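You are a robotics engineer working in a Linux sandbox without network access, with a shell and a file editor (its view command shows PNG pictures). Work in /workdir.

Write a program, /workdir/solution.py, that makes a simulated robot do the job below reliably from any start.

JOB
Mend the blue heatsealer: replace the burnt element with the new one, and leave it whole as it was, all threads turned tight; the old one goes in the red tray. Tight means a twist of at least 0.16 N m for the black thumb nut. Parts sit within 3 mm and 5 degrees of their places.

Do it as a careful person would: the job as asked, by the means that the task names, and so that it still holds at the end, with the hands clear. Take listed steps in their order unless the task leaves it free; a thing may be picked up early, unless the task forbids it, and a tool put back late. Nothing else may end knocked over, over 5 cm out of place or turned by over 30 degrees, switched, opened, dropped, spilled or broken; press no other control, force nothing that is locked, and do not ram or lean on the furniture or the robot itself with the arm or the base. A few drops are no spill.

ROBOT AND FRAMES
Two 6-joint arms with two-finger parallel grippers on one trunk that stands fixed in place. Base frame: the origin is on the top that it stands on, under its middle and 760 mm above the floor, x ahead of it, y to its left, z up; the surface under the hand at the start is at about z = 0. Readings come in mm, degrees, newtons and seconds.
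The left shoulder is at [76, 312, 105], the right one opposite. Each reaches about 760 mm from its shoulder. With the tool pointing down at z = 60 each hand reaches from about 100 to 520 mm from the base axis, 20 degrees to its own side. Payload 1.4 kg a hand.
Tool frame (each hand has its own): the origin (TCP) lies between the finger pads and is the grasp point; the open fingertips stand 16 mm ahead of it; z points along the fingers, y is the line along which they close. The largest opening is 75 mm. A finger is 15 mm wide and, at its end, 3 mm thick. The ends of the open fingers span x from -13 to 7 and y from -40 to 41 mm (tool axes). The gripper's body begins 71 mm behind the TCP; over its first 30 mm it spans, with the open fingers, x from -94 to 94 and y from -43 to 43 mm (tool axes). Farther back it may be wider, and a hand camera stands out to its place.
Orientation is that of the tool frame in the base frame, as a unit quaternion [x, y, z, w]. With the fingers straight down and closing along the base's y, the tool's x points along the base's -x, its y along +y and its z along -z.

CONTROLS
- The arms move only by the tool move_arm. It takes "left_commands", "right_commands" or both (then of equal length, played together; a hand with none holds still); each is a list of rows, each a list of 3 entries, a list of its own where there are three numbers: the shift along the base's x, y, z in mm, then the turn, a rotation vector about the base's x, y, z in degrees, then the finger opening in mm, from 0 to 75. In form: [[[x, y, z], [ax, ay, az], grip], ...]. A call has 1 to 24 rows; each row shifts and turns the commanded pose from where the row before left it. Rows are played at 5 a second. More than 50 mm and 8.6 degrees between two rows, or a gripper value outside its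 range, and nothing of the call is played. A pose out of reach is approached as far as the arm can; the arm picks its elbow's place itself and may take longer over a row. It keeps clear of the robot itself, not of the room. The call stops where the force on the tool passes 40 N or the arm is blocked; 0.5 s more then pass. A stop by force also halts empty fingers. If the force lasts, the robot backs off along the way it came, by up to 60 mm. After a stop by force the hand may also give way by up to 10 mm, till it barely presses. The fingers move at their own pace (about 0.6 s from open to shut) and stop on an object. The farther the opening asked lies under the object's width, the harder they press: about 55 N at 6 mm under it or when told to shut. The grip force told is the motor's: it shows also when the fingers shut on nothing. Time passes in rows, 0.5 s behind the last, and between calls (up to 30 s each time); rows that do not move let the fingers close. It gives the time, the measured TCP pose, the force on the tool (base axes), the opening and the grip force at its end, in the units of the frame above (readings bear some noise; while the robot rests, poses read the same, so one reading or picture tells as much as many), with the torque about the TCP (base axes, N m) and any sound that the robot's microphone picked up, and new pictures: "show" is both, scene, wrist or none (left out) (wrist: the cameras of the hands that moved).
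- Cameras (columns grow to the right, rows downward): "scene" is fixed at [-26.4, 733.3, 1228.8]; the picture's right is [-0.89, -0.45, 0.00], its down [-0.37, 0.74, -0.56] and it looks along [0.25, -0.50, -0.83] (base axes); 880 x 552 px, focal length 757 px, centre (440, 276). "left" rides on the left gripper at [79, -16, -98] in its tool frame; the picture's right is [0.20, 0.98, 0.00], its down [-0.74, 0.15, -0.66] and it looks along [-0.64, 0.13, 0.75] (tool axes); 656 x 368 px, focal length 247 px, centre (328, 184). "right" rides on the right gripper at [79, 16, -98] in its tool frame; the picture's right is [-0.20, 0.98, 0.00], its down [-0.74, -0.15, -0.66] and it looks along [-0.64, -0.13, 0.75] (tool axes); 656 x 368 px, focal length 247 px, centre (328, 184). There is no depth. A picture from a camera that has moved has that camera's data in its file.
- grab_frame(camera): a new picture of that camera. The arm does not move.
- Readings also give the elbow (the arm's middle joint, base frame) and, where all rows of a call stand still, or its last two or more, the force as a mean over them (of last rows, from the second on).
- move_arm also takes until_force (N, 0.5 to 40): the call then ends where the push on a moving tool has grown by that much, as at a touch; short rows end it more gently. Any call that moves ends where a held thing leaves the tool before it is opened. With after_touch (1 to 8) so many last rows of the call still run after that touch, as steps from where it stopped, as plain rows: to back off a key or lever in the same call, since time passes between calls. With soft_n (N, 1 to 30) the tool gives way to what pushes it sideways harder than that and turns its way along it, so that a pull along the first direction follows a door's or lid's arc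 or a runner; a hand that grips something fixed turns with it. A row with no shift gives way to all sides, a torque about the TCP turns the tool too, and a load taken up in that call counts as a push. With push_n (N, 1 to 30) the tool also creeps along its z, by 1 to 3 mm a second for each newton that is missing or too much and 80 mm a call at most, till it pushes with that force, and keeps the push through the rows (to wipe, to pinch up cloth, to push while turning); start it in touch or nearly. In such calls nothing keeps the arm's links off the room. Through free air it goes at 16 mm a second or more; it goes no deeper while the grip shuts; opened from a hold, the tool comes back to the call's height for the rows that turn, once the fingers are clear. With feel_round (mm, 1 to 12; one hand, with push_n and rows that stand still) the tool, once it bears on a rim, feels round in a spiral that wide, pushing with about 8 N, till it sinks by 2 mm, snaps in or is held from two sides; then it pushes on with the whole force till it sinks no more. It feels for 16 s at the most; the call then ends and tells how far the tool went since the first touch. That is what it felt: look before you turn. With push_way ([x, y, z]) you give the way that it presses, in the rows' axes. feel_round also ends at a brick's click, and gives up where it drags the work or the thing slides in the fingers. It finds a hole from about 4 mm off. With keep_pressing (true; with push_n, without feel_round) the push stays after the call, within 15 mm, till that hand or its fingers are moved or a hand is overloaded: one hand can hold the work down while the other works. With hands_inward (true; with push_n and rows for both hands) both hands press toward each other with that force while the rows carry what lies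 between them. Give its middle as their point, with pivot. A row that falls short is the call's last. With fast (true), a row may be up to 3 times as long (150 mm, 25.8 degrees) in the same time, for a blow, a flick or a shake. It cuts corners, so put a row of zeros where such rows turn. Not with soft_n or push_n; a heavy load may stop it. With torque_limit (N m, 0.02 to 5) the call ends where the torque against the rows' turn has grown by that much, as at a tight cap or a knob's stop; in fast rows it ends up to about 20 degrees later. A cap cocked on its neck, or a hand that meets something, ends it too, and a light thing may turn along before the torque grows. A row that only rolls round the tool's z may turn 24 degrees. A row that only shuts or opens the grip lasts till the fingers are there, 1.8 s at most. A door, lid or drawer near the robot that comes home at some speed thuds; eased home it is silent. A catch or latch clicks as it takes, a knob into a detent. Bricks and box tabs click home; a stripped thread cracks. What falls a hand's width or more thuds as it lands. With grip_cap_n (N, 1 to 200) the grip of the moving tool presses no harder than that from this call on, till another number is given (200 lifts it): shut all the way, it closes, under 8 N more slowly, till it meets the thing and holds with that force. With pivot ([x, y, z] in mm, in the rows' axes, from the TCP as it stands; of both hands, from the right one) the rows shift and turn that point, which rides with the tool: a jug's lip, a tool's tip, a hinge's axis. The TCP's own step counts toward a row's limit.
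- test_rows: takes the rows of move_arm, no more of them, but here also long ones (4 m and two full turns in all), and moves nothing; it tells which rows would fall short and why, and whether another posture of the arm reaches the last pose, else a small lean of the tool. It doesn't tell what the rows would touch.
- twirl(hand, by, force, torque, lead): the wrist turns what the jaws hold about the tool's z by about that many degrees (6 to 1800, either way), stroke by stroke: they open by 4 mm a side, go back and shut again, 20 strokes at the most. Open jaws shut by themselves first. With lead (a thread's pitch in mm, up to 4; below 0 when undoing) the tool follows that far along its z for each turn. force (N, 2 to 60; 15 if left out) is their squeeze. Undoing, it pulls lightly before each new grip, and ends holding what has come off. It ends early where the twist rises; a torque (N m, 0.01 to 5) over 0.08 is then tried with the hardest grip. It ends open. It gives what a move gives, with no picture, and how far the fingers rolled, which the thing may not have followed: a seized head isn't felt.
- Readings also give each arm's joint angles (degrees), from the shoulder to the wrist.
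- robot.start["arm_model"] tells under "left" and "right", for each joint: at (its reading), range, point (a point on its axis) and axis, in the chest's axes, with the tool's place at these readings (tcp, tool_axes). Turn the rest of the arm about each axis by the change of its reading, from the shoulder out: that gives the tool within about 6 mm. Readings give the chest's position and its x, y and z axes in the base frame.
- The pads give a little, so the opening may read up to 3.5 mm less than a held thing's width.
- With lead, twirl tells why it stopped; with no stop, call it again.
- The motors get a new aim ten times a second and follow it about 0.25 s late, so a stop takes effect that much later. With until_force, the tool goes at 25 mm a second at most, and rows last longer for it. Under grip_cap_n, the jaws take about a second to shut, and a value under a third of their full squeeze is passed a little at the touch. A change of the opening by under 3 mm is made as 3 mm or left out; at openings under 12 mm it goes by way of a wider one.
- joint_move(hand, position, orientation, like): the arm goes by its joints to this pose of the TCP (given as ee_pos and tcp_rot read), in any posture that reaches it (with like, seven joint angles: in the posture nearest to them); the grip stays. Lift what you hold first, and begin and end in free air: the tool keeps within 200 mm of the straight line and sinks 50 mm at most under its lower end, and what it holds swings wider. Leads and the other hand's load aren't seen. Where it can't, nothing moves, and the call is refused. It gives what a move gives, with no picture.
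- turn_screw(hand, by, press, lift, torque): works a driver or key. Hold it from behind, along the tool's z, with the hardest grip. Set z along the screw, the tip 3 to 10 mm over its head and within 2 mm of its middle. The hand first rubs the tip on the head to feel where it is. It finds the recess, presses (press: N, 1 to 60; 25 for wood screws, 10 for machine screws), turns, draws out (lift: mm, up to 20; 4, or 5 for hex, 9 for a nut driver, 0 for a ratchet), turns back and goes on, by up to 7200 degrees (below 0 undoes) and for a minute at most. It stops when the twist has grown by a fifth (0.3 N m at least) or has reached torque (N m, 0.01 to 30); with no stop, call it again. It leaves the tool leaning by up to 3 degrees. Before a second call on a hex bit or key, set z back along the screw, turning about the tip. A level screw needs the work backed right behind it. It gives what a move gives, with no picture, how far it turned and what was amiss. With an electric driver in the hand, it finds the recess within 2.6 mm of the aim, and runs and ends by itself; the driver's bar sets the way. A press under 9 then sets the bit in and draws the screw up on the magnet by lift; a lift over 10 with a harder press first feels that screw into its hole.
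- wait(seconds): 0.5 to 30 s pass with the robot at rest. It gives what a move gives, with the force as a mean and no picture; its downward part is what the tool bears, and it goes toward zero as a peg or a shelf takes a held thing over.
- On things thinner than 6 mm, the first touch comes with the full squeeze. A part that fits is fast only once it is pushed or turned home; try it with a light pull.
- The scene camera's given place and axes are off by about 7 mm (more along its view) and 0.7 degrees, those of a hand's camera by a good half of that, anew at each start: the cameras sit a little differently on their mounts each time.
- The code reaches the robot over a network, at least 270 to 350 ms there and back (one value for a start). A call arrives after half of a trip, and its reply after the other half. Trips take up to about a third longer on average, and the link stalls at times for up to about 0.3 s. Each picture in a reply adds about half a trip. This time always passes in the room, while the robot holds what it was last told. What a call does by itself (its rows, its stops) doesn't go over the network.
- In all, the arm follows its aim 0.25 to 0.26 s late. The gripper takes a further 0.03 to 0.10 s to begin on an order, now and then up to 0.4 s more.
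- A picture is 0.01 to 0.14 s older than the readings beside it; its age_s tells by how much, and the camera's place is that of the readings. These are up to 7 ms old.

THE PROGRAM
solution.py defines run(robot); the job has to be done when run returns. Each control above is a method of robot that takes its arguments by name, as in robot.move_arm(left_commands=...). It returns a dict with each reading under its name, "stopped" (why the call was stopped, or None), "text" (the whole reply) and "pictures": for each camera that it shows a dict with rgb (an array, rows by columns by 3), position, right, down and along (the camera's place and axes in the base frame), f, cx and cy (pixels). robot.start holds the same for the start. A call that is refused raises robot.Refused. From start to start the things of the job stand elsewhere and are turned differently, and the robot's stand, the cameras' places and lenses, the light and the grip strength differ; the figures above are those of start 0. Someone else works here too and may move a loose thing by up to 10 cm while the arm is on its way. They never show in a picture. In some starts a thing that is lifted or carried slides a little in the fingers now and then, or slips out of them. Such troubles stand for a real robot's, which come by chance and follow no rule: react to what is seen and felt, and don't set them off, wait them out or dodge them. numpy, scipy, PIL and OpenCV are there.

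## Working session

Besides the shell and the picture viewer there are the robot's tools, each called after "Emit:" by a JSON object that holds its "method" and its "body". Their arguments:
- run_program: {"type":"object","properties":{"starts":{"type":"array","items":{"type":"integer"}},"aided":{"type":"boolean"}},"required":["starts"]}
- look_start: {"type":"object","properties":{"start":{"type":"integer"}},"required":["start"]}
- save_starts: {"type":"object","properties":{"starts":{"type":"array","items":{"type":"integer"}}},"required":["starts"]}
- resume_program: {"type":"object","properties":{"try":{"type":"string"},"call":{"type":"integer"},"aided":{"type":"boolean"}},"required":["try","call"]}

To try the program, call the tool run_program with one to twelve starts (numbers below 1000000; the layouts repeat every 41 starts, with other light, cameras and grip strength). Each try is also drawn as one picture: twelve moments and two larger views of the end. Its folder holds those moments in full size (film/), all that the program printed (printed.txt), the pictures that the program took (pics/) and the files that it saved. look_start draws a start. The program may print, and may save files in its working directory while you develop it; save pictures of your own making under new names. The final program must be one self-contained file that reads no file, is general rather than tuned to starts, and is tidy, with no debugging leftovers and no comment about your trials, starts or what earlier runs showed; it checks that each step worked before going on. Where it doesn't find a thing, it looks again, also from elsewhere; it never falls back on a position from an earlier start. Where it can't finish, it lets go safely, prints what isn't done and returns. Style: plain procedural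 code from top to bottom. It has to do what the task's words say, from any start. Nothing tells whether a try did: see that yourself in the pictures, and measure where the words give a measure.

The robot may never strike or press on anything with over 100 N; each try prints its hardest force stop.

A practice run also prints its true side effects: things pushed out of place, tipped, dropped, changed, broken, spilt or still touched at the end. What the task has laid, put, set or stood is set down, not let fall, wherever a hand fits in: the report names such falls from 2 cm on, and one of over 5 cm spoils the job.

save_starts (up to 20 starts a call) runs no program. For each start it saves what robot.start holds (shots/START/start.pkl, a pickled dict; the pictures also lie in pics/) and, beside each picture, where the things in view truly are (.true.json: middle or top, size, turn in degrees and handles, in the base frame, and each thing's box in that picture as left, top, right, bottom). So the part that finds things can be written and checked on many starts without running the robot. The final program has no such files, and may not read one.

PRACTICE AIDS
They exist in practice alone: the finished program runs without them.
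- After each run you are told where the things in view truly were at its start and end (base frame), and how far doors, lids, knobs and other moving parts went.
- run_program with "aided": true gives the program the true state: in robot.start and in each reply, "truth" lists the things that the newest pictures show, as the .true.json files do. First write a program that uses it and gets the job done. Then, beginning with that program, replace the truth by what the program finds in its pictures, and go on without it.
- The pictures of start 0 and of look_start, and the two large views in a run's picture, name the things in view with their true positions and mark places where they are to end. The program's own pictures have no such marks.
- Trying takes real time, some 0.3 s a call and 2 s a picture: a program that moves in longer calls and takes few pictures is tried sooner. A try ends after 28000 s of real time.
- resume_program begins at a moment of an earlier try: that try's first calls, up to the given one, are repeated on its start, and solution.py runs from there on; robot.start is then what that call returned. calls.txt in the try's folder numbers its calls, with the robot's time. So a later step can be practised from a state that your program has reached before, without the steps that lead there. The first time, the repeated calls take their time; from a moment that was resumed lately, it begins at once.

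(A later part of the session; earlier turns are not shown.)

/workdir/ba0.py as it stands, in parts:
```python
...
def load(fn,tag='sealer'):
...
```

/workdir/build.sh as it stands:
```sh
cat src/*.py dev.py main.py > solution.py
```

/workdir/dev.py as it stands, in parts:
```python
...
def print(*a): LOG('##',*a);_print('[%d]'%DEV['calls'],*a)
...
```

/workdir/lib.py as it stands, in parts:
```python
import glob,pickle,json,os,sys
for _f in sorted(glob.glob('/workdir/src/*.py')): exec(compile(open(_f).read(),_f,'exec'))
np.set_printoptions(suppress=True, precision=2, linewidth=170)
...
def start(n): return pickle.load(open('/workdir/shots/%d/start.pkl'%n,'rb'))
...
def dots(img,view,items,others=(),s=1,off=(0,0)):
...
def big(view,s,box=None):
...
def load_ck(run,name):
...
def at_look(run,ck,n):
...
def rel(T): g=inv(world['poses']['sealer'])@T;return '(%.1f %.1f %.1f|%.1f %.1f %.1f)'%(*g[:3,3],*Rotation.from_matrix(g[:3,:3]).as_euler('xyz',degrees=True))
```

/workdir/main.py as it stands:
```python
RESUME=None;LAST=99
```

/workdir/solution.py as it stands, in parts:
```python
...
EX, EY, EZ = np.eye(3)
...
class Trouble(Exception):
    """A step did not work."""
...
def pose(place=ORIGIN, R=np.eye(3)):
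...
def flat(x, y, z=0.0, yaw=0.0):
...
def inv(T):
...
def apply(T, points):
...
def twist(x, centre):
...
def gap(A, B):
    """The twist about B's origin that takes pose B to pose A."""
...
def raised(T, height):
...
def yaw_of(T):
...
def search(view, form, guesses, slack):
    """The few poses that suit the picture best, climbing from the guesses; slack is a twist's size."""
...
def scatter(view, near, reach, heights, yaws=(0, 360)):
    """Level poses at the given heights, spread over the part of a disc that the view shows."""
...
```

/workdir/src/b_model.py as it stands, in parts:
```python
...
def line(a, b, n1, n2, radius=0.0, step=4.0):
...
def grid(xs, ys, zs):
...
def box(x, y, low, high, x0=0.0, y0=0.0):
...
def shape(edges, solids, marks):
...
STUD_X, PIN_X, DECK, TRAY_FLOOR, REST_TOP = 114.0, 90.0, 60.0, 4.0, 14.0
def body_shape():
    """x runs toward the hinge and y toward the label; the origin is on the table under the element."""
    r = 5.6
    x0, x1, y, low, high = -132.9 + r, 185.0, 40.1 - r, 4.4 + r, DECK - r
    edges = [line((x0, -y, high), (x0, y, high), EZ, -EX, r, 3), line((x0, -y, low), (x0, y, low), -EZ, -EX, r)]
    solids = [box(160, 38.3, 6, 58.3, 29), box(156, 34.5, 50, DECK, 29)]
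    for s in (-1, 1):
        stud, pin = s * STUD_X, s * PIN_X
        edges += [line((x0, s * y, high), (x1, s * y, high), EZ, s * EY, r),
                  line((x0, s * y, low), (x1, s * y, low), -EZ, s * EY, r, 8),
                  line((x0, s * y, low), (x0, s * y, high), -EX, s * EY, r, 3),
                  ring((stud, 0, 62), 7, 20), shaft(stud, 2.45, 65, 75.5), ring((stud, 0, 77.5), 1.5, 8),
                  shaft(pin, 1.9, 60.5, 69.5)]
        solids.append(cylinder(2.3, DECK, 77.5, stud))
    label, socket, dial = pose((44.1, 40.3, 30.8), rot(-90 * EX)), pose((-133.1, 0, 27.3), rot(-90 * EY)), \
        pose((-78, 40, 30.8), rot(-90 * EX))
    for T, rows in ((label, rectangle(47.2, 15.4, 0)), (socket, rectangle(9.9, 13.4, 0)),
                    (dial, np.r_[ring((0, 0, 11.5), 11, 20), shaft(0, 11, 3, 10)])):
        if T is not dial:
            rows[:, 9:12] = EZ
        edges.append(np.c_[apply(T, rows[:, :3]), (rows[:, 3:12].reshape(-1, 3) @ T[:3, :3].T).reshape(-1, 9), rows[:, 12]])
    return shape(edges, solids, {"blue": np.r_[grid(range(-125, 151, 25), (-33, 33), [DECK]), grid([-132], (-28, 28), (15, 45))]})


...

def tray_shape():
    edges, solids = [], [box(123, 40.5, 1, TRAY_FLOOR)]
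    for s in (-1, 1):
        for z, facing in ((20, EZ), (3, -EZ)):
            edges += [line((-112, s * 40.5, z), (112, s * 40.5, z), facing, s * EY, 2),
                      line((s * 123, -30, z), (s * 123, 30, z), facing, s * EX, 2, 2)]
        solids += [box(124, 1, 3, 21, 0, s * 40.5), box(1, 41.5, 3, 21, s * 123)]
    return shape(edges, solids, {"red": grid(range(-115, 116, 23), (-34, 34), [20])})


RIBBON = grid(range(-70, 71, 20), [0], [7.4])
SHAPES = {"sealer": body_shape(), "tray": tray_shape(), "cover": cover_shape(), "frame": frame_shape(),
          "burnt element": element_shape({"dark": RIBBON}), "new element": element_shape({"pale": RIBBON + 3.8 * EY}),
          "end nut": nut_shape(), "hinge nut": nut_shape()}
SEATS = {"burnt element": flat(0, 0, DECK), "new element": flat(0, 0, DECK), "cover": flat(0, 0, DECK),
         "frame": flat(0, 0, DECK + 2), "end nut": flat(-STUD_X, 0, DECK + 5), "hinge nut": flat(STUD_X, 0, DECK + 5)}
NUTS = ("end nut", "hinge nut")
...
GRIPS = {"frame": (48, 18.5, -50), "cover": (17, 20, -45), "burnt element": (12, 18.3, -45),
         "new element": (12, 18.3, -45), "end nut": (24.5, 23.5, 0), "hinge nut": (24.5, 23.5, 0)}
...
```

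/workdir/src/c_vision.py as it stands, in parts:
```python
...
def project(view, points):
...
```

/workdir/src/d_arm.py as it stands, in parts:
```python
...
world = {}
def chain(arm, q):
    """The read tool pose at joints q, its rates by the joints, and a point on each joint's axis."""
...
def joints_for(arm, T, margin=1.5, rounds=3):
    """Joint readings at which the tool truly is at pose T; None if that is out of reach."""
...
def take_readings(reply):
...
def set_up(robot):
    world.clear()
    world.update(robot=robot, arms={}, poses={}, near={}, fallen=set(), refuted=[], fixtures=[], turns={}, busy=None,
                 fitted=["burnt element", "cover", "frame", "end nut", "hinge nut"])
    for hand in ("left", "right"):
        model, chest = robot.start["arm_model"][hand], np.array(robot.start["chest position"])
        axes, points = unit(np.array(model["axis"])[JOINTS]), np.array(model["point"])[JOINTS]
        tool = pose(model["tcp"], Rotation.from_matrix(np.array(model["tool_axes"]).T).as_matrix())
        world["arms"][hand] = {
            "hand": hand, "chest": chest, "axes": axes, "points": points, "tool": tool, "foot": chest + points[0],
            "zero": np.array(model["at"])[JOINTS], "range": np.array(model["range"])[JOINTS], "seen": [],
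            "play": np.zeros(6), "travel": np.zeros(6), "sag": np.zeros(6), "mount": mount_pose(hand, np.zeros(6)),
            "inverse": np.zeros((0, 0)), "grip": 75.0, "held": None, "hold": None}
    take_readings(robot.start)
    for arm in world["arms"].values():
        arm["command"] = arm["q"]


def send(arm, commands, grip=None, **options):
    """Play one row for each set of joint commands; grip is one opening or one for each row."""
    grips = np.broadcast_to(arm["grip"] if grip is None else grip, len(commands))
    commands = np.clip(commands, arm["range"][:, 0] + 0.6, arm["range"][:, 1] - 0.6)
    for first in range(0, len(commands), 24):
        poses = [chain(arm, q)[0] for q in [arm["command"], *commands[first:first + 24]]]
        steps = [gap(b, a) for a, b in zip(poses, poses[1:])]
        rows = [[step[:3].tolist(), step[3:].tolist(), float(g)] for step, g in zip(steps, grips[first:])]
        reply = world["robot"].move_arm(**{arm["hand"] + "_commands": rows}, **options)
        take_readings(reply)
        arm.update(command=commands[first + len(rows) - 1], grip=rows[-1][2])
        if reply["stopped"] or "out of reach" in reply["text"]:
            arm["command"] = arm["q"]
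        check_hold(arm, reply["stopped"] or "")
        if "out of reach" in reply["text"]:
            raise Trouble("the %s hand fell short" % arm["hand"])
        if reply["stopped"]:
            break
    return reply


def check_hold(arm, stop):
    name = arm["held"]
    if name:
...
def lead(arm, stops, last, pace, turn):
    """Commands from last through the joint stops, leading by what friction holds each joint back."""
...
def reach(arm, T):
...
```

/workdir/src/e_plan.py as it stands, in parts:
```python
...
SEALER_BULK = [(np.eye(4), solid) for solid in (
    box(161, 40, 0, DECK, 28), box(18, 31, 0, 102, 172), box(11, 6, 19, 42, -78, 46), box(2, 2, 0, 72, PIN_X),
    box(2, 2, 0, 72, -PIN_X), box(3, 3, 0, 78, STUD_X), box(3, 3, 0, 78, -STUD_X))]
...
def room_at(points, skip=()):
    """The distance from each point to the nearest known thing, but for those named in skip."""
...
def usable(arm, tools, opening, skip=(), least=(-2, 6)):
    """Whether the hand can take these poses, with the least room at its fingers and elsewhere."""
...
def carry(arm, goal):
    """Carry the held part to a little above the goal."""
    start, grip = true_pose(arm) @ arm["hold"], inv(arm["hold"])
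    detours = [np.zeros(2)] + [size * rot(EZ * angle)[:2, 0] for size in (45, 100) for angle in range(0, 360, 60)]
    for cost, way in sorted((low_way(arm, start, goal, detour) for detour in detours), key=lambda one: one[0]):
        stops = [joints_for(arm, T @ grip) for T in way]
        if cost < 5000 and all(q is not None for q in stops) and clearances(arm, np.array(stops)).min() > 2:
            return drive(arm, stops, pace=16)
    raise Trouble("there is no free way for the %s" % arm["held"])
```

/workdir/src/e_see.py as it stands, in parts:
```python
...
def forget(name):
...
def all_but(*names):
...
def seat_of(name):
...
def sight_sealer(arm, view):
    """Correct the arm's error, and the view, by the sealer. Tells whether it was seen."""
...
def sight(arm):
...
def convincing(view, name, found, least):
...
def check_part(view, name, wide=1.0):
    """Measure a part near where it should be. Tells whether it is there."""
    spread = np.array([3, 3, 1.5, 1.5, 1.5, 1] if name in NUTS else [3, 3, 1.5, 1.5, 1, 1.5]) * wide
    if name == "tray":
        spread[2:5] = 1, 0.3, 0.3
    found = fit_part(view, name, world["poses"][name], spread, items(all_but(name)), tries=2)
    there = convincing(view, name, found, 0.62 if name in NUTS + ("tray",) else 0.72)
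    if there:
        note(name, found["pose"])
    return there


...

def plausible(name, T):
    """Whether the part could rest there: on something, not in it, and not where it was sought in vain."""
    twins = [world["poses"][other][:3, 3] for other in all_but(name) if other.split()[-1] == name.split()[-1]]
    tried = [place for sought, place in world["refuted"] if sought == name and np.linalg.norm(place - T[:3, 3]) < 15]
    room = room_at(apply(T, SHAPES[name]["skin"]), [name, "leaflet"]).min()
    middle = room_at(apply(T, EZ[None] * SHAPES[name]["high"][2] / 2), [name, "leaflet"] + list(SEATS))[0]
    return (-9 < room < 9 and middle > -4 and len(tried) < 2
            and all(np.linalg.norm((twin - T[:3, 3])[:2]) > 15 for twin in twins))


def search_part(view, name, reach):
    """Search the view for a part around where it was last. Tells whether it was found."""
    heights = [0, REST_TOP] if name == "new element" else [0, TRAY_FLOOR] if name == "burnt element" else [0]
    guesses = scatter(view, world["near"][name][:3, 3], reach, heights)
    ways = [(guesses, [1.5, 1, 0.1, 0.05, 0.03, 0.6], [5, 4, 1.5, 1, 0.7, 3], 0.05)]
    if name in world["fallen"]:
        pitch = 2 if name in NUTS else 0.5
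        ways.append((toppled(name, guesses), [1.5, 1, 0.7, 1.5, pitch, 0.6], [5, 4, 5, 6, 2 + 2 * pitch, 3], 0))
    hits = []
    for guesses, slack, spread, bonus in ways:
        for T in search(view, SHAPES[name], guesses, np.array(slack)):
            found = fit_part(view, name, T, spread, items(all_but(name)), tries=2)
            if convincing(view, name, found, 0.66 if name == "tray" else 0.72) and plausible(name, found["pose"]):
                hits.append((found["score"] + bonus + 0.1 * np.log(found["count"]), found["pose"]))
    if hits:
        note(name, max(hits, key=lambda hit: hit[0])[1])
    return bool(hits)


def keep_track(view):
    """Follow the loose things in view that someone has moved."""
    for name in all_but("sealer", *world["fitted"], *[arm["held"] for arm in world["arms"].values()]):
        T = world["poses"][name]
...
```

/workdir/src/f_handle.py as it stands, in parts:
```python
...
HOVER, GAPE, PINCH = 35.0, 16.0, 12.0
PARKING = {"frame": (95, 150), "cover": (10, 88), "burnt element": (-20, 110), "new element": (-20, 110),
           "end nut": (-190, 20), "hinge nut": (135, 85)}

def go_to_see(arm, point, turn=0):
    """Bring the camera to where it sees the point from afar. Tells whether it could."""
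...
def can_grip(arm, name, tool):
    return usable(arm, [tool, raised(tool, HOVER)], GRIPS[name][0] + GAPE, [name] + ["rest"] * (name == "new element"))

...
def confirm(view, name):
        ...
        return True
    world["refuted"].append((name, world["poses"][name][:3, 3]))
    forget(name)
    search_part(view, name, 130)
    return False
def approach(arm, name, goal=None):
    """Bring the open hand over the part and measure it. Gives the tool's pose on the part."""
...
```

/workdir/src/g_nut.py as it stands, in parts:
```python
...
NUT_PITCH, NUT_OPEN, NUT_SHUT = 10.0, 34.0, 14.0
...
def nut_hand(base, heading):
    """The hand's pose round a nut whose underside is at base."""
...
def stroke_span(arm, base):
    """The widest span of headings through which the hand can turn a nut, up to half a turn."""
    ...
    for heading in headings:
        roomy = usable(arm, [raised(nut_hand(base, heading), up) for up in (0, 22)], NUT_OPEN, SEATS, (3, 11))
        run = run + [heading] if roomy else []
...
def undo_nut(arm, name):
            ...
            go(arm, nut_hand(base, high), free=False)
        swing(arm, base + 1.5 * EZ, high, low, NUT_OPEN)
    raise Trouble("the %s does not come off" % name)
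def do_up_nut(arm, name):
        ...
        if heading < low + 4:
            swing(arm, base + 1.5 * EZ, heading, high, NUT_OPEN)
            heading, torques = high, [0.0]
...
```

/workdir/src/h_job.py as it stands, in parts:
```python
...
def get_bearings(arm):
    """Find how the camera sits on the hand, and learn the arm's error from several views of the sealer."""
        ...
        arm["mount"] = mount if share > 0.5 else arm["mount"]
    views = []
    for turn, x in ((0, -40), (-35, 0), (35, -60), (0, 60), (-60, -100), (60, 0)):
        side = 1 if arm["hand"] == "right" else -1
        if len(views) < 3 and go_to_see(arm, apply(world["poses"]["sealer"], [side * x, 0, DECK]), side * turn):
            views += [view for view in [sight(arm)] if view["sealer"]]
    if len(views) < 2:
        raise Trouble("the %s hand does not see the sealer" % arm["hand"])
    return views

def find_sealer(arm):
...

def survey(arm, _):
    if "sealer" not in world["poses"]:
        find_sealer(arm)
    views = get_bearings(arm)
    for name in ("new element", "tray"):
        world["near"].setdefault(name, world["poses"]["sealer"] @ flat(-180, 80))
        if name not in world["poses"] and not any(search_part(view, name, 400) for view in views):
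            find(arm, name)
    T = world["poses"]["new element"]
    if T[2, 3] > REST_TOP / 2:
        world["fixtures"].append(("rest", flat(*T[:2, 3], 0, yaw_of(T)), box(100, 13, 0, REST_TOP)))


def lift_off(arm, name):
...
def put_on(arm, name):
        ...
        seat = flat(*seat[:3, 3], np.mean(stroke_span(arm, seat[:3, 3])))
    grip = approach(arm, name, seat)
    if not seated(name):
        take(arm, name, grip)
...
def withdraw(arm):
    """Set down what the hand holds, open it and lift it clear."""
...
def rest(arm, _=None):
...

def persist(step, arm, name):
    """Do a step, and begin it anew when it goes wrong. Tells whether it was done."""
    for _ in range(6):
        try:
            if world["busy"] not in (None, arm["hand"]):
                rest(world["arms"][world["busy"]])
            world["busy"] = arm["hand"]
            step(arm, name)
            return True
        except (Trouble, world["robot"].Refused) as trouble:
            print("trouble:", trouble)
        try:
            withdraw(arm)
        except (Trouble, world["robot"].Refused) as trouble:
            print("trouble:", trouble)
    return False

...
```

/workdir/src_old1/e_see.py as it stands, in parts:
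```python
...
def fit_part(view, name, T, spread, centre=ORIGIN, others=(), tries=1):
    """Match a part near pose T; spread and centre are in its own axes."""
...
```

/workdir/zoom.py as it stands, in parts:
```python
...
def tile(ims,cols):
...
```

View /workdir/v/a.png

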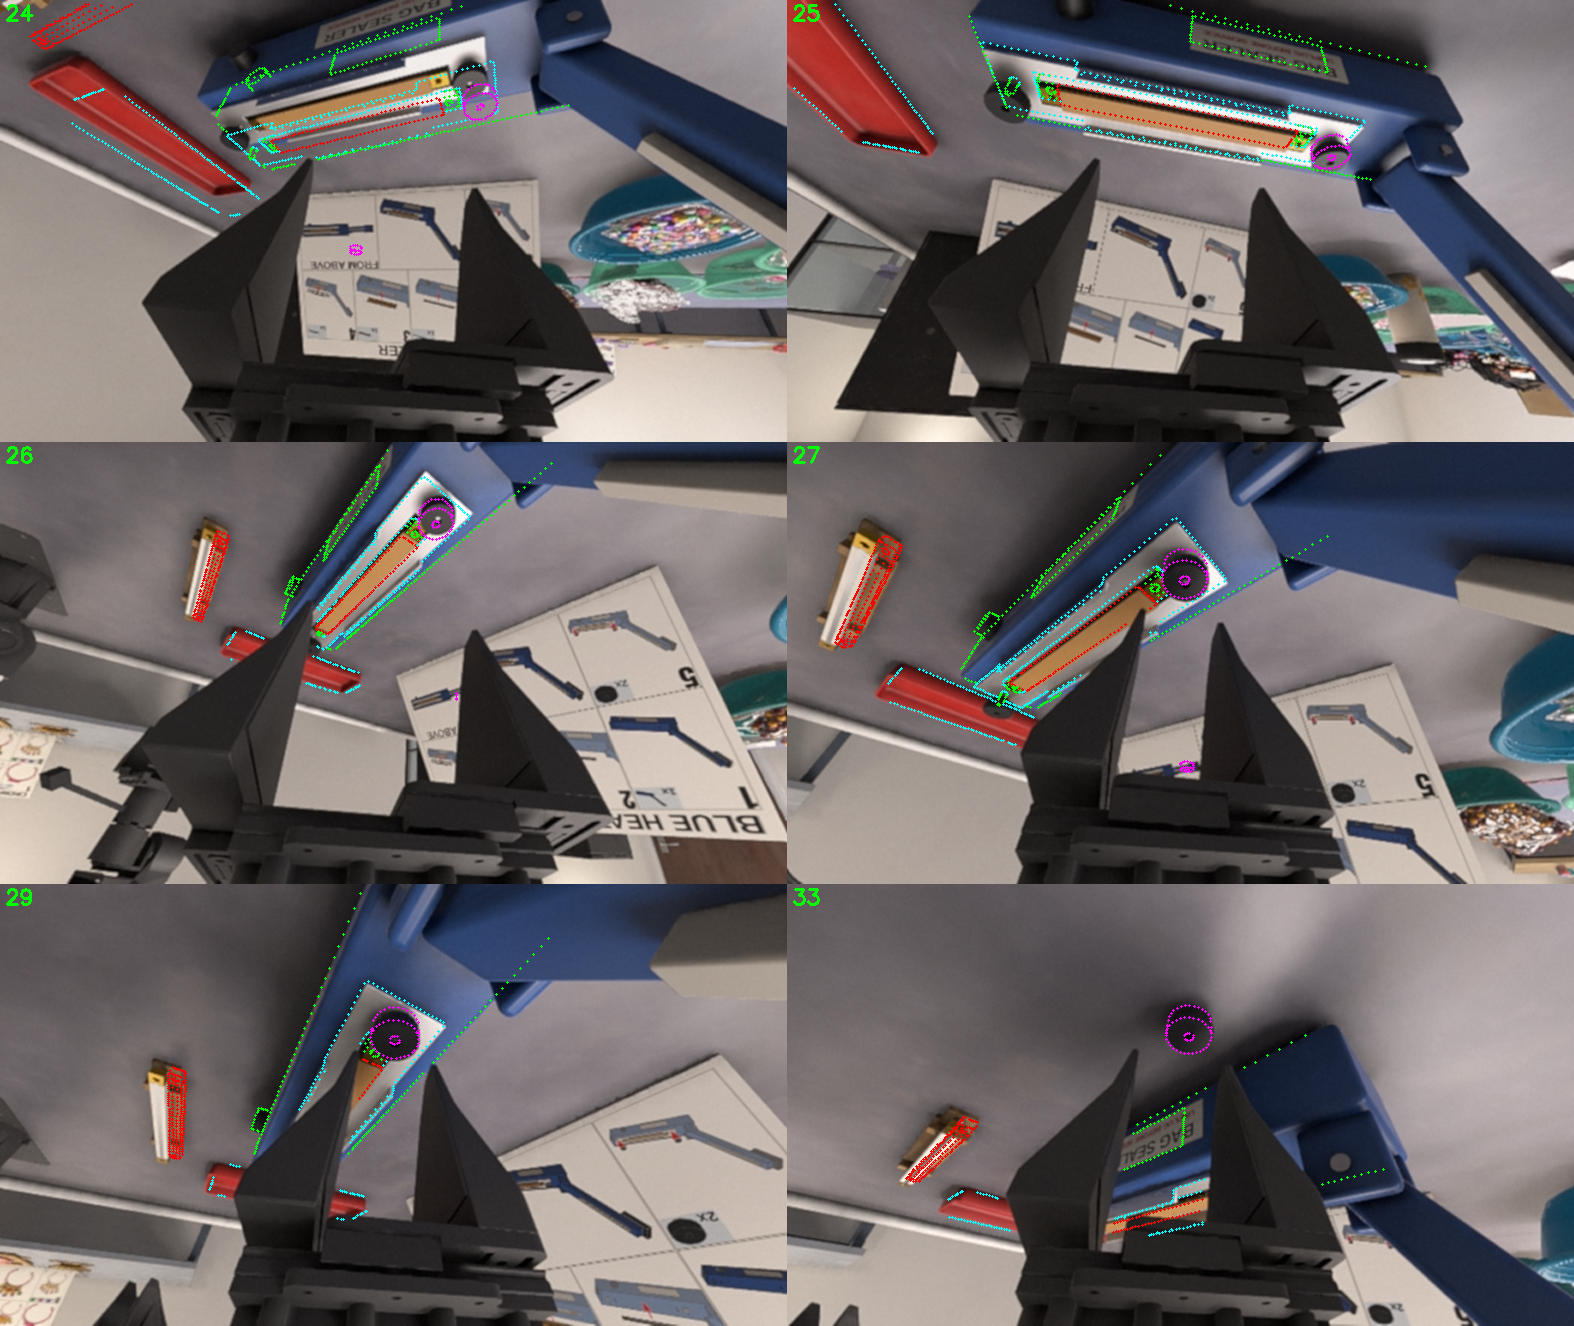

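```bash
cd /workdir && cat > ed.py <<'E'
import re
def sub(fn,a,b,count=1):
    fn='/workdir/'+(fn if fn in('dev.py','lib.py') else 'src/'+fn);s=open(fn).read()
    assert s.count(a)>=1,('missing',fn,a[:60])
    assert count!=1 or s.count(a)==1,('many',fn,a[:60])
    open(fn,'w').write(s.replace(a,b))
def setf(fn,name,text):
    """replace top-level function"""
    fn='/workdir/src/'+fn;s=open(fn).read()
    m=re.search(r'^def %s\(.*?(?=^\S|\Z)'%name,s[:],re.S|re.M) if False else None
    i=s.index('\ndef %s('%name)+1
    m=re.search(r'\n\n\n(?=\S)|\n*\Z',s[i:]);j=i+m.start()
    open(fn,'w').write(s[:i]+text.strip('\n')+s[j:] if text else s[:i]+s[i+m.end():])
E
cat > e1.py <<'E'
from ed import *
sub('b_model.py','''    x0, x1, y, low, high = -132.9 + r, 185.0, 40.1 - r, 4.4 + r, DECK - r
    edges = [line((x0, -y, high), (x0, y, high), EZ, -EX, r, 3), line((x0, -y, low), (x0, y, low), -EZ, -EX, r)]
    solids = [box(160, 38.3, 6, 58.3, 29), box(156, 34.5, 50, DECK, 29)]''',
'''    x0, x1, y, low, high = -132.9 + r, 195.5 - r, 40.1 - r, 4.4 + r, DECK - r
    edges = [line((x0, -y, high), (x0, y, high), EZ, -EX, r, 3), line((x0, -y, low), (x0, y, low), -EZ, -EX, r),
             line((x1, -y, low), (x1, y, low), -EZ, EX, r)]
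    solids = [box(162, 38.3, 6, 58.3, 31), box(158, 34.5, 50, DECK, 31), box(20, 30, DECK, 100, 172)]''')
sub('b_model.py','line((x0, s * y, high), (x1, s * y, high), EZ, s * EY, r),','line((x0, s * y, high), (140, s * y, high), EZ, s * EY, r),')
sub('b_model.py','''                  line((x0, s * y, low), (x0, s * y, high), -EX, s * EY, r, 3),
''','''                  line((x0, s * y, low), (x0, s * y, high), -EX, s * EY, r, 3),
                  line((x1, s * y, low), (x1, s * y, high), EX, s * EY, r, 5),
''')
sub('e_plan.py','box(161, 40, 0, DECK, 28), box(18, 31, 0, 102, 172)','box(164, 40, 0, DECK, 31.5), box(20, 31, 0, 102, 174)')
sub('d_arm.py','''        arm["command"] = arm["q"]


def send''','''        aim_here(arm)


def aim_here(arm):
    arm.update(command=arm["q"], aim=chain(arm, arm["q"])[0])


def send''')
setf('d_arm.py','send','''
def send(arm, commands, grip=None, **options):
    """Play one row for each set of joint commands."""
    commands = np.clip(commands, arm["range"][:, 0] + 0.6, arm["range"][:, 1] - 0.6)
    grip = float(arm["grip"] if grip is None else grip)
    for first in range(0, len(commands), 24):
        rows, aim = [], arm["aim"]
        for command in commands[first:first + 24]:
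            step = gap(chain(arm, command)[0], aim).round(1)
            aim = twist(step, aim[:3, 3]) @ aim
            rows.append([step[:3].tolist(), step[3:].tolist(), grip])
        reply = world["robot"].move_arm(**{arm["hand"] + "_commands": rows}, **options)
        take_readings(reply)
        arm.update(command=command, aim=aim, grip=grip)
        if reply["stopped"] or "out of reach" in reply["text"]:
            aim_here(arm)
        check_hold(arm, reply["stopped"] or "")
        if "out of reach" in reply["text"]:
            raise Trouble("the %s hand fell short" % arm["hand"])
        if reply["stopped"]:
            break
    return reply
''')
sub('e_plan.py','''        stops = [joints_for(arm, T @ grip) for T in way]
''','''        stops = [joints_for(arm, T @ grip) for T in way]
        stops = [q for q in stops[:2] if q is not None] + stops[2:]
''')
# seeing
setf('e_see.py','plausible','''
def plausible(name, T):
    """Whether the part could rest there: on something, not in it, and not where it was sought in vain."""
    place = T[:3, 3]
    twins = [world["poses"][other][:3, 3] for other in all_but(name) if other.split()[-1] == name.split()[-1]]
    tried = [spot for sought, spot in world["refuted"] if sought == name and np.linalg.norm(spot - place) < 15]
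    room = room_at(apply(T, SHAPES[name]["skin"]), [name, "leaflet"]).min()
    middle = room_at(apply(T, EZ[None] * SHAPES[name]["high"][2] / 2), [name, "leaflet"] + list(SEATS))[0]
    resting = -9 < room < 9 or name == "new element" and abs(room - REST_TOP) < 5
    return (resting and middle > -4 and len(tried) < 2 and all(np.linalg.norm((twin - place)[:2]) > 15 for twin in twins)
            and min(np.linalg.norm(place - arm["foot"]) for arm in world["arms"].values()) < 640)
''')
sub('e_see.py','''def search_part(view, name, reach):
    """Search the view for a part around where it was last. Tells whether it was found."""''','''def search_part(view, name, radius, centre=None):
    """Search the view for a part around the centre, or where it was last. Tells whether it was found."""''')
sub('e_see.py','scatter(view, world["near"][name][:3, 3], reach, heights)','scatter(view, world["near"][name][:3, 3] if centre is None else centre, radius, heights)')
sub('e_see.py','''def keep_track''','''def refute(name):
    world["refuted"].append((name, world["poses"][name][:3, 3]))
    forget(name)


def keep_track''')
setf('f_handle.py','find','''
def look_again(arm, name, turn):
    """Whether a view from another side bears out a find."""
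    place = world["poses"][name][:3, 3]
    for other in sorted((turn - 40, turn + 40), key=abs):
        if go_to_see(arm, place, other) and search_part(sight(arm), name, 50, place):
            return True
    refute(name)
    return False


def find(arm, name):
    """Look for a thing where it was last, from several sides, and then all over the table."""
    near = world["near"][name][:3, 3] * (1, 1, 0)
    spots = sorted(grid((220, 340, 460), range(-420, 421, 120), [0]), key=lambda spot: np.linalg.norm(spot - near))
    for count, (point, turn) in enumerate([(near, turn) for turn in (0, 50, -50)] + [(spot, 0) for spot in spots]):
        if count > 2 and name in SEATS:
            world["fallen"].add(name)
        if go_to_see(arm, point, turn) and search_part(sight(arm), name, 200, point) and look_again(arm, name, turn):
            return
    raise Trouble("the %s is nowhere to be seen" % name)
''')
sub('f_handle.py','''    world["refuted"].append((name, world["poses"][name][:3, 3]))
    forget(name)
''','''    refute(name)
''')
sub('f_handle.py','''PARKING = {"frame": (95, 150), "cover": (10, 88), "burnt element": (-20, 110), "new element": (-20, 110),
           "end nut": (-190, 20), "hinge nut": (135, 85)}''','''PARKING = {"frame": (95, 168), "cover": (40, 100), "burnt element": (-170, 95), "new element": (-170, 95),
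           "end nut": (-190, 10), "hinge nut": (185, 95)}''')
sub('f_handle.py','''    return usable(arm, [tool, raised(tool, HOVER)], GRIPS[name][0] + GAPE, [name] + ["rest"] * (name == "new element"))''',
'''    skip = [name] + ["rest"] * (name == "new element") + ["frame"] * (name in NUTS and tool[2, 3] > DECK)
    return usable(arm, [tool, raised(tool, HOVER)], GRIPS[name][0] + GAPE, skip)''')
# nuts
sub('g_nut.py','for up in (0, 22)]','for up in (5, 32)]')
setf('g_nut.py','swing','''
def swing(arm, base, start, end, grip, step=20.0, hop=0.0, **options):
    """Set the grip, then swing the hand about the nut's axis from one heading to the other."""
    headings = np.linspace(start, end, int(np.ceil(abs(end - start) / step)) + 1)[1:-1]
    if step > 8:
        headings = np.r_[start + np.sign(end - start) * 3, headings, end - np.sign(end - start) * 5][abs(end - start) < 12 and 2:]
    tools = [nut_hand(base + hop * EZ, heading) for heading in headings] + [nut_hand(base, end)]
    commands = lead(arm, [arm["q"]] + [reach(arm, T) for T in tools], arm["command"], 100, 25)
    return send(arm, [arm["command"]] * int(grip != arm["grip"]) + commands, grip, fast=step > 8, **options)
''')
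sub('g_nut.py','''        headings = np.r_[start + np.sign(end - start) * 3, headings, end - np.sign(end - start) * 5][abs(end - start) < 12 and 2:]
''','''        headings = np.r_[headings, end - np.sign(end - start) * min(5, abs(end - start) / 2)]
''')
sub('g_nut.py','swing(arm, base + 1.5 * EZ, high, low, NUT_OPEN)','swing(arm, base + 0.5 * EZ, high, low, NUT_OPEN, hop=5)')
sub('g_nut.py','swing(arm, base + 1.5 * EZ, heading, high, NUT_OPEN)','swing(arm, base + 0.5 * EZ, heading, high, NUT_OPEN, hop=5)')
# job
setf('h_job.py','survey','''
def survey(arm, _):
    if "sealer" not in world["poses"]:
        find_sealer(arm)
    get_bearings(arm)
    for name in ("new element", "tray"):
        if name not in world["poses"]:
            world["near"][name] = pose(arm["foot"] + (260, 130, 0))
            find(arm, name)
    T = world["poses"]["new element"]
    if T[2, 3] > REST_TOP / 2:
        world["fixtures"].append(("rest", flat(*T[:2, 3], 0, yaw_of(T)), box(100, 13, 0, REST_TOP)))
''')
sub('h_job.py','''    views = []
''','''    seen = 0
''')
sub('h_job.py','''        if len(views) < 3 and go_to_see(arm, apply(world["poses"]["sealer"], [side * x, 0, DECK]), side * turn):
            views += [view for view in [sight(arm)] if view["sealer"]]
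    if len(views) < 2:
        raise Trouble("the %s hand does not see the sealer" % arm["hand"])
    return views''','''        if seen < 3 and go_to_see(arm, apply(world["poses"]["sealer"], [side * x, 0, DECK]), side * turn):
            seen += sight(arm)["sealer"]
    if seen < 2:
        raise Trouble("the %s hand does not see the sealer" % arm["hand"])''')
sub('h_job.py','''    grip = approach(arm, name, seat)
''','''    if name == "cover":
        element = inv(seat) @ world["poses"]["new element"]
        seat = seat @ flat(0, element[1, 3], 0, yaw_of(element))
    grip = approach(arm, name, seat)
''')
setf('h_job.py','persist','''
def persist(step, arm, name):
    """Do a step, and begin it anew when it goes wrong. Tells whether it was done."""
    for attempt in range(8):
        try:
            if attempt:
                withdraw(world["arms"][world["busy"] or arm["hand"]])
            if world["busy"] not in (None, arm["hand"]):
                rest(world["arms"][world["busy"]])
            world["busy"] = arm["hand"]
            step(arm, name)
            return True
        except (Trouble, world["robot"].Refused) as trouble:
            print("trouble:", trouble)
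    return False
''')
E
python e1.py && sh build.sh && python -c "import ast;ast.parse(open('solution.py').read())" && cat > t12.py <<'E'
from lib import *
import time
for run,ck in(('014_start4','end'),('014_start0','3')):
  load_ck(run,ck)
  for hand,name in(('left','hinge nut'),('right','end nut')):
    arm=world['arms'][hand];base=seat_of(name)[:3,3];print(run,hand,stroke_span(arm,base))
for n in (4,5,6,51,52,54,55,56,57,58):
    arm,v=at_look('014_start0',6,n);world['refuted']=[];world['fallen']=set();forget('new element');forget('end nut');t=time.time()
    sight_sealer(arm,v)
    r=search_part(v,'new element',200,np.array([330,-170,0]));print(n,r and rel(world['poses']['new element']),'%.1f'%(time.time()-t),end=' ')
    forget('tray');r=search_part(v,'tray',200,np.array([330,-170,0]));print(r and rel(world['poses']['tray']))
E
python t12.py
```

```text
014_start4 left (np.float64(-66.19856462499781), np.float64(53.801435375002185))
014_start4 right (np.float64(-42.275349017037605), np.float64(117.7246509829624))
014_start0 left (np.float64(-70.88530688450864), np.float64(49.11469311549136))
014_start0 right (np.float64(-55.7862891106303), np.float64(114.21371088936971))
4 (-169.3 139.9 14.2|0.3 -0.9 0.3) 2.4 (-310.5 -30.7 3.2|-0.1 -0.4 -90.1)
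5 (-169.1 139.4 15.5|0.0 0.1 179.7) 2.1 (-310.7 -41.0 0.3|0.4 0.3 89.9)
6 (-170.7 140.0 14.4|1.0 -0.4 -0.1) 1.8 (-314.4 -45.1 -3.8|-1.4 -0.2 89.8)
51 (-168.3 144.2 15.3|-0.4 -0.4 7.6) 2.3 (-308.5 -38.7 -1.9|0.1 0.5 90.2)
52 (-161.1 141.0 -0.7|-0.4 -0.0 7.4) 2.3 False
54 (-168.0 144.2 15.3|-0.6 -0.2 7.3) 2.2 (-309.2 -28.3 2.7|0.2 0.2 90.0)
55 (-168.6 143.3 14.5|0.4 0.0 -172.6) 2.3 False
56 (-167.0 144.1 15.4|0.7 -0.3 -173.3) 2.3 (-311.4 -32.0 -0.9|0.5 -0.4 -90.4)
57 (-167.7 144.6 16.3|-0.3 -0.1 7.3) 2.1 (-314.6 -61.3 -4.0|0.2 2.6 -90.5)
58 (-167.3 141.1 13.2|0.5 -0.1 -172.7) 2.2 (-310.8 -37.0 -2.3|-0.1 -0.7 -90.2)
```

```bash
cd /workdir && cat > t12.py <<'E'
from lib import *
ims=[]
for n,box_ in ((4,(100,20,300,220)),(51,(100,50,300,250)),(54,None),(57,None)):
    arm,v=at_look('014_start0',6,n);sight_sealer(arm,v)
    T=world['poses']['sealer']@flat(-308,-40,0,90)
    if box_ is None:
        u=project(v,T[None,:3,3])[0].astype(int);u=np.clip(u,100,(556,268));box_=(u[0]-100,u[1]-100,u[0]+100,u[1]+100)
    im=big(v,3.5,box_).copy();dots(im,v,[(SHAPES['tray'],T)],s=3.5,off=box_[:2]);ims.append(im)
cv2.imwrite('v/a.png',tile(ims,2))
E
python t12.py; python - <<'E'
import json,glob
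for t in json.load(open(glob.glob('/workdir/shots/0/pics/*scene.true.json')[0]))['things']:
    if 'tray' in t['name']: print(t)
E
```

```text
{'name': 'scrap tray', 'top': [440.0, -270.0, 4.0], 'size': [244.0, 79.0], 'yaw': 0.0}
{'name': 'red tray', 'centre': [440.0, -270.0, 11.0], 'size': [250.0, 85.0, 22.0], 'yaw': 0.0, 'tilt': 0, 'foot_top_z': [0.0, 22.0], 'box': [387, 133, 507, 202]}
```

View /workdir/v/a.png

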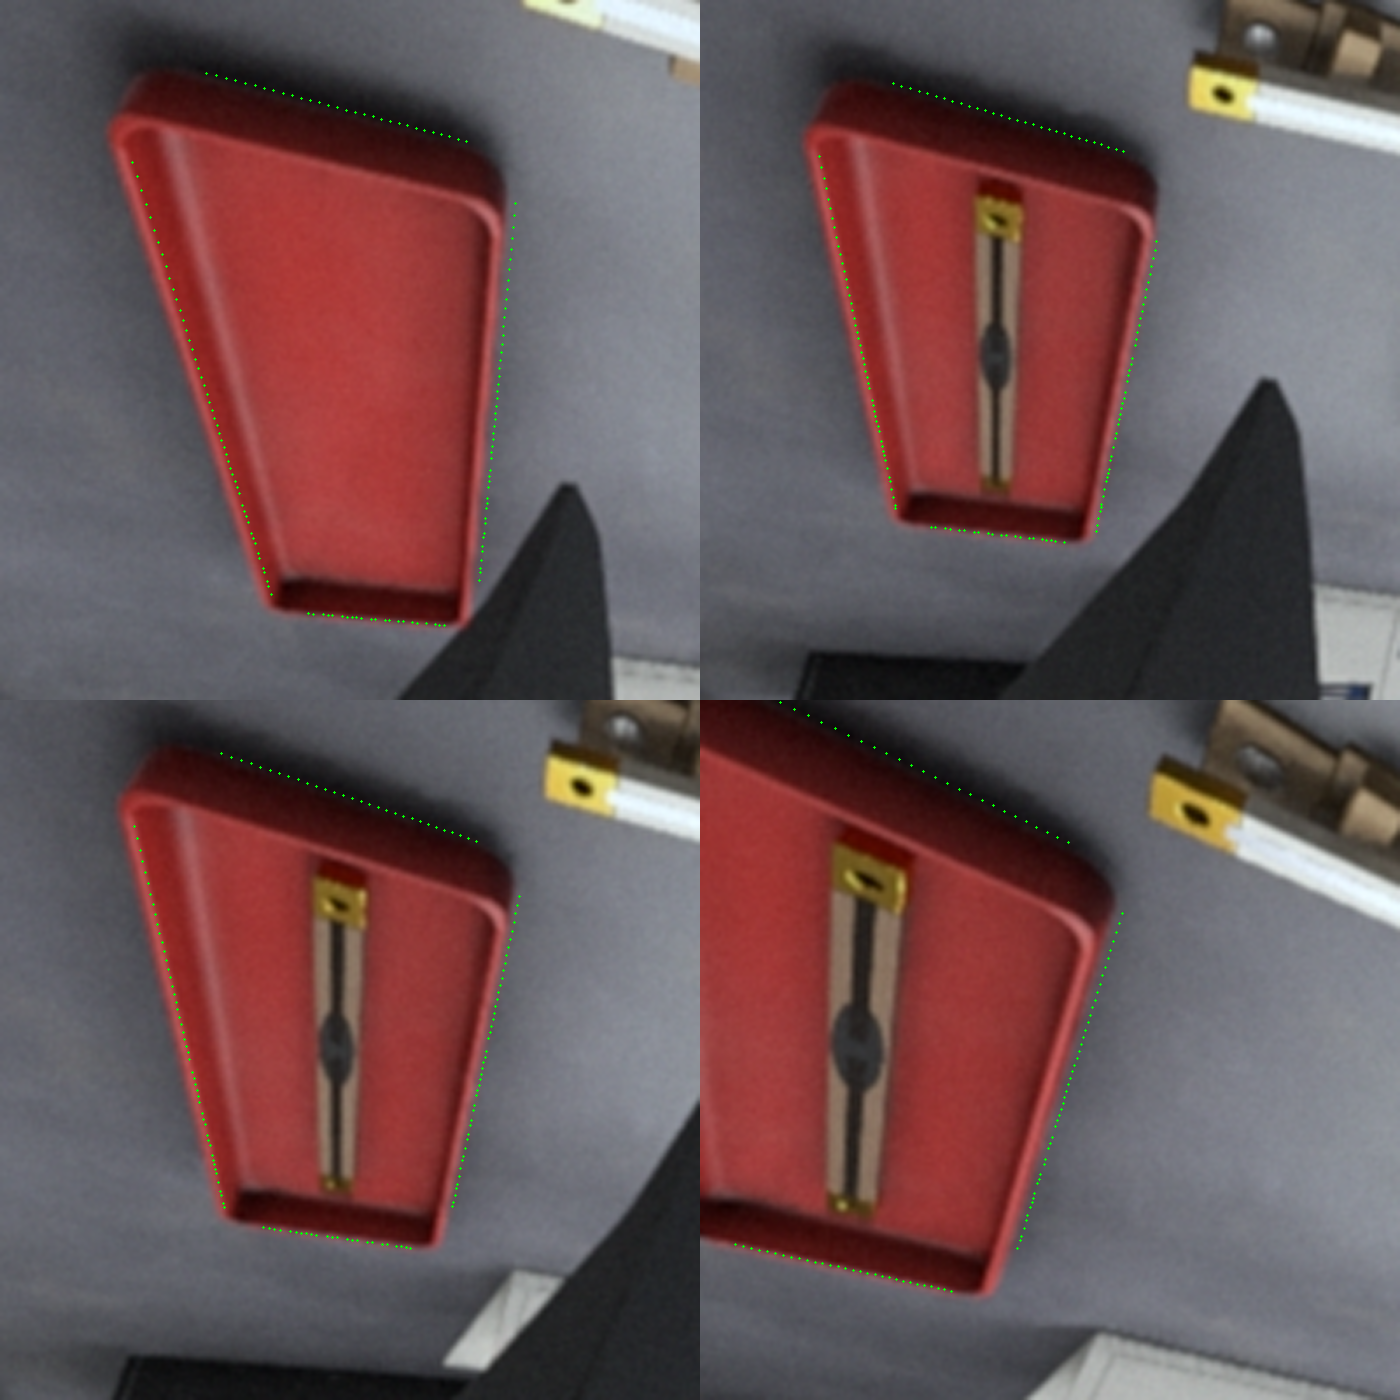

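```bash
cd /workdir && cat > e1.py <<'E'
from ed import *
setf('b_model.py','tray_shape','''
def tray_shape():
    edges, solids = [], [box(123, 40.5, 1, TRAY_FLOOR)]
    for s in (-1, 1):
        edges += [line((-112, s * 42.2, 20.5), (112, s * 42.2, 20.5), EZ, s * EY),
                  line((s * 124.7, -30, 20.5), (s * 124.7, 30, 20.5), EZ, s * EX, step=2),
                  line((-112, s * 40.5, 3), (112, s * 40.5, 3), -EZ, s * EY, 2, 8),
                  line((s * 123, -30, 3), (s * 123, 30, 3), -EZ, s * EX, 2, 6)]
        solids += [box(124, 1, 3, 20, 0, s * 40.5), box(1, 41.5, 3, 20, s * 123)]
    return shape(edges, solids, {"red": grid(range(-115, 116, 23), (-34, 34), [20])})
''')
sub('e_see.py','[5, 4, 1.5, 1, 0.7, 3], 0.05)]','[5, 4, 0.7, 0.5, 0.3, 3], 0.05)]')
E
python e1.py; cat > t12.py <<'E'
from lib import *
import time
for n in (4,5,6,47,48,49,50,51,52,54,55,56,57,58):
    arm,v=at_look('014_start0',6,n);world['refuted']=[];world['fallen']=set();forget('new element');forget('end nut');t=time.time()
    sight_sealer(arm,v)
    r=search_part(v,'new element',200,np.array([330,-170,0]));print(n,r and rel(world['poses']['new element']),'%.1f'%(time.time()-t),end=' ')
    forget('tray');r=search_part(v,'tray',200,np.array([400,-230,0]));print(r and rel(world['poses']['tray']),r and '%.2f'%fit_part(v,'tray',world['poses']['tray'],[1,1,1,.3,.3,.3])['share'])
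E
python t12.py
```

```text
4 (-169.3 140.7 15.8|-0.9 0.1 179.9) 2.4 (-312.5 -41.0 0.3|-1.0 0.1 89.6) 0.89
5 (-169.0 139.4 15.3|0.1 0.2 179.7) 1.8 (-310.6 -41.6 0.7|-0.3 -0.2 -90.1) 1.00
6 (-170.6 139.9 14.2|1.1 -0.3 -0.1) 1.8 (-309.8 -41.5 -0.3|0.2 -0.1 -89.7) 0.78
47 False 1.6 (-309.7 -38.2 0.2|0.0 -0.3 -90.2) 0.99
48 False 2.0 (-309.7 -43.0 -0.2|0.1 0.2 -90.1) 0.99
49 False 1.7 (-311.0 -5.9 -0.3|0.1 0.6 -90.1) 0.99
50 (-167.5 143.7 13.3|-0.3 -0.1 6.8) 1.8 False False
51 (-168.3 144.5 15.5|-0.1 0.3 -172.4) 1.6 (-311.8 -42.1 -0.9|-0.1 0.1 -90.1) 0.96
52 (-161.1 141.0 -0.8|-0.4 0.0 7.4) 2.1 (-310.3 -41.0 -0.2|-0.5 -0.2 90.1) 1.00
54 (-168.0 143.6 14.4|-0.1 -0.1 7.2) 2.1 (-311.9 -42.2 -1.6|-0.8 0.2 -90.4) 0.97
55 (-168.5 143.3 14.3|0.3 -0.0 -172.6) 1.8 False False
56 (-167.3 144.7 15.9|-0.1 0.2 6.8) 2.2 (-311.0 -40.0 -0.8|0.0 0.6 -91.6) 0.83
57 (-167.7 144.3 15.8|0.3 -0.0 7.3) 2.1 (-312.0 -43.4 -1.2|0.2 -0.0 89.7) 0.89
58 (-167.4 141.3 13.3|0.1 -0.1 -172.7) 1.8 (-311.4 -47.9 -3.0|-1.0 -0.2 -90.3) 0.99
```

```bash
cd /workdir && cat > e1.py <<'E'
from ed import *
sub('e_see.py','''0.62 if name in NUTS + ("tray",) else 0.72)''','''0.62 if name in NUTS else 0.72)''')
sub('e_see.py','''convincing(view, name, found, 0.66 if name == "tray" else 0.72)''','''convincing(view, name, found, 0.72)''')
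E
python e1.py; sh build.sh
```

```text
(no output)
```

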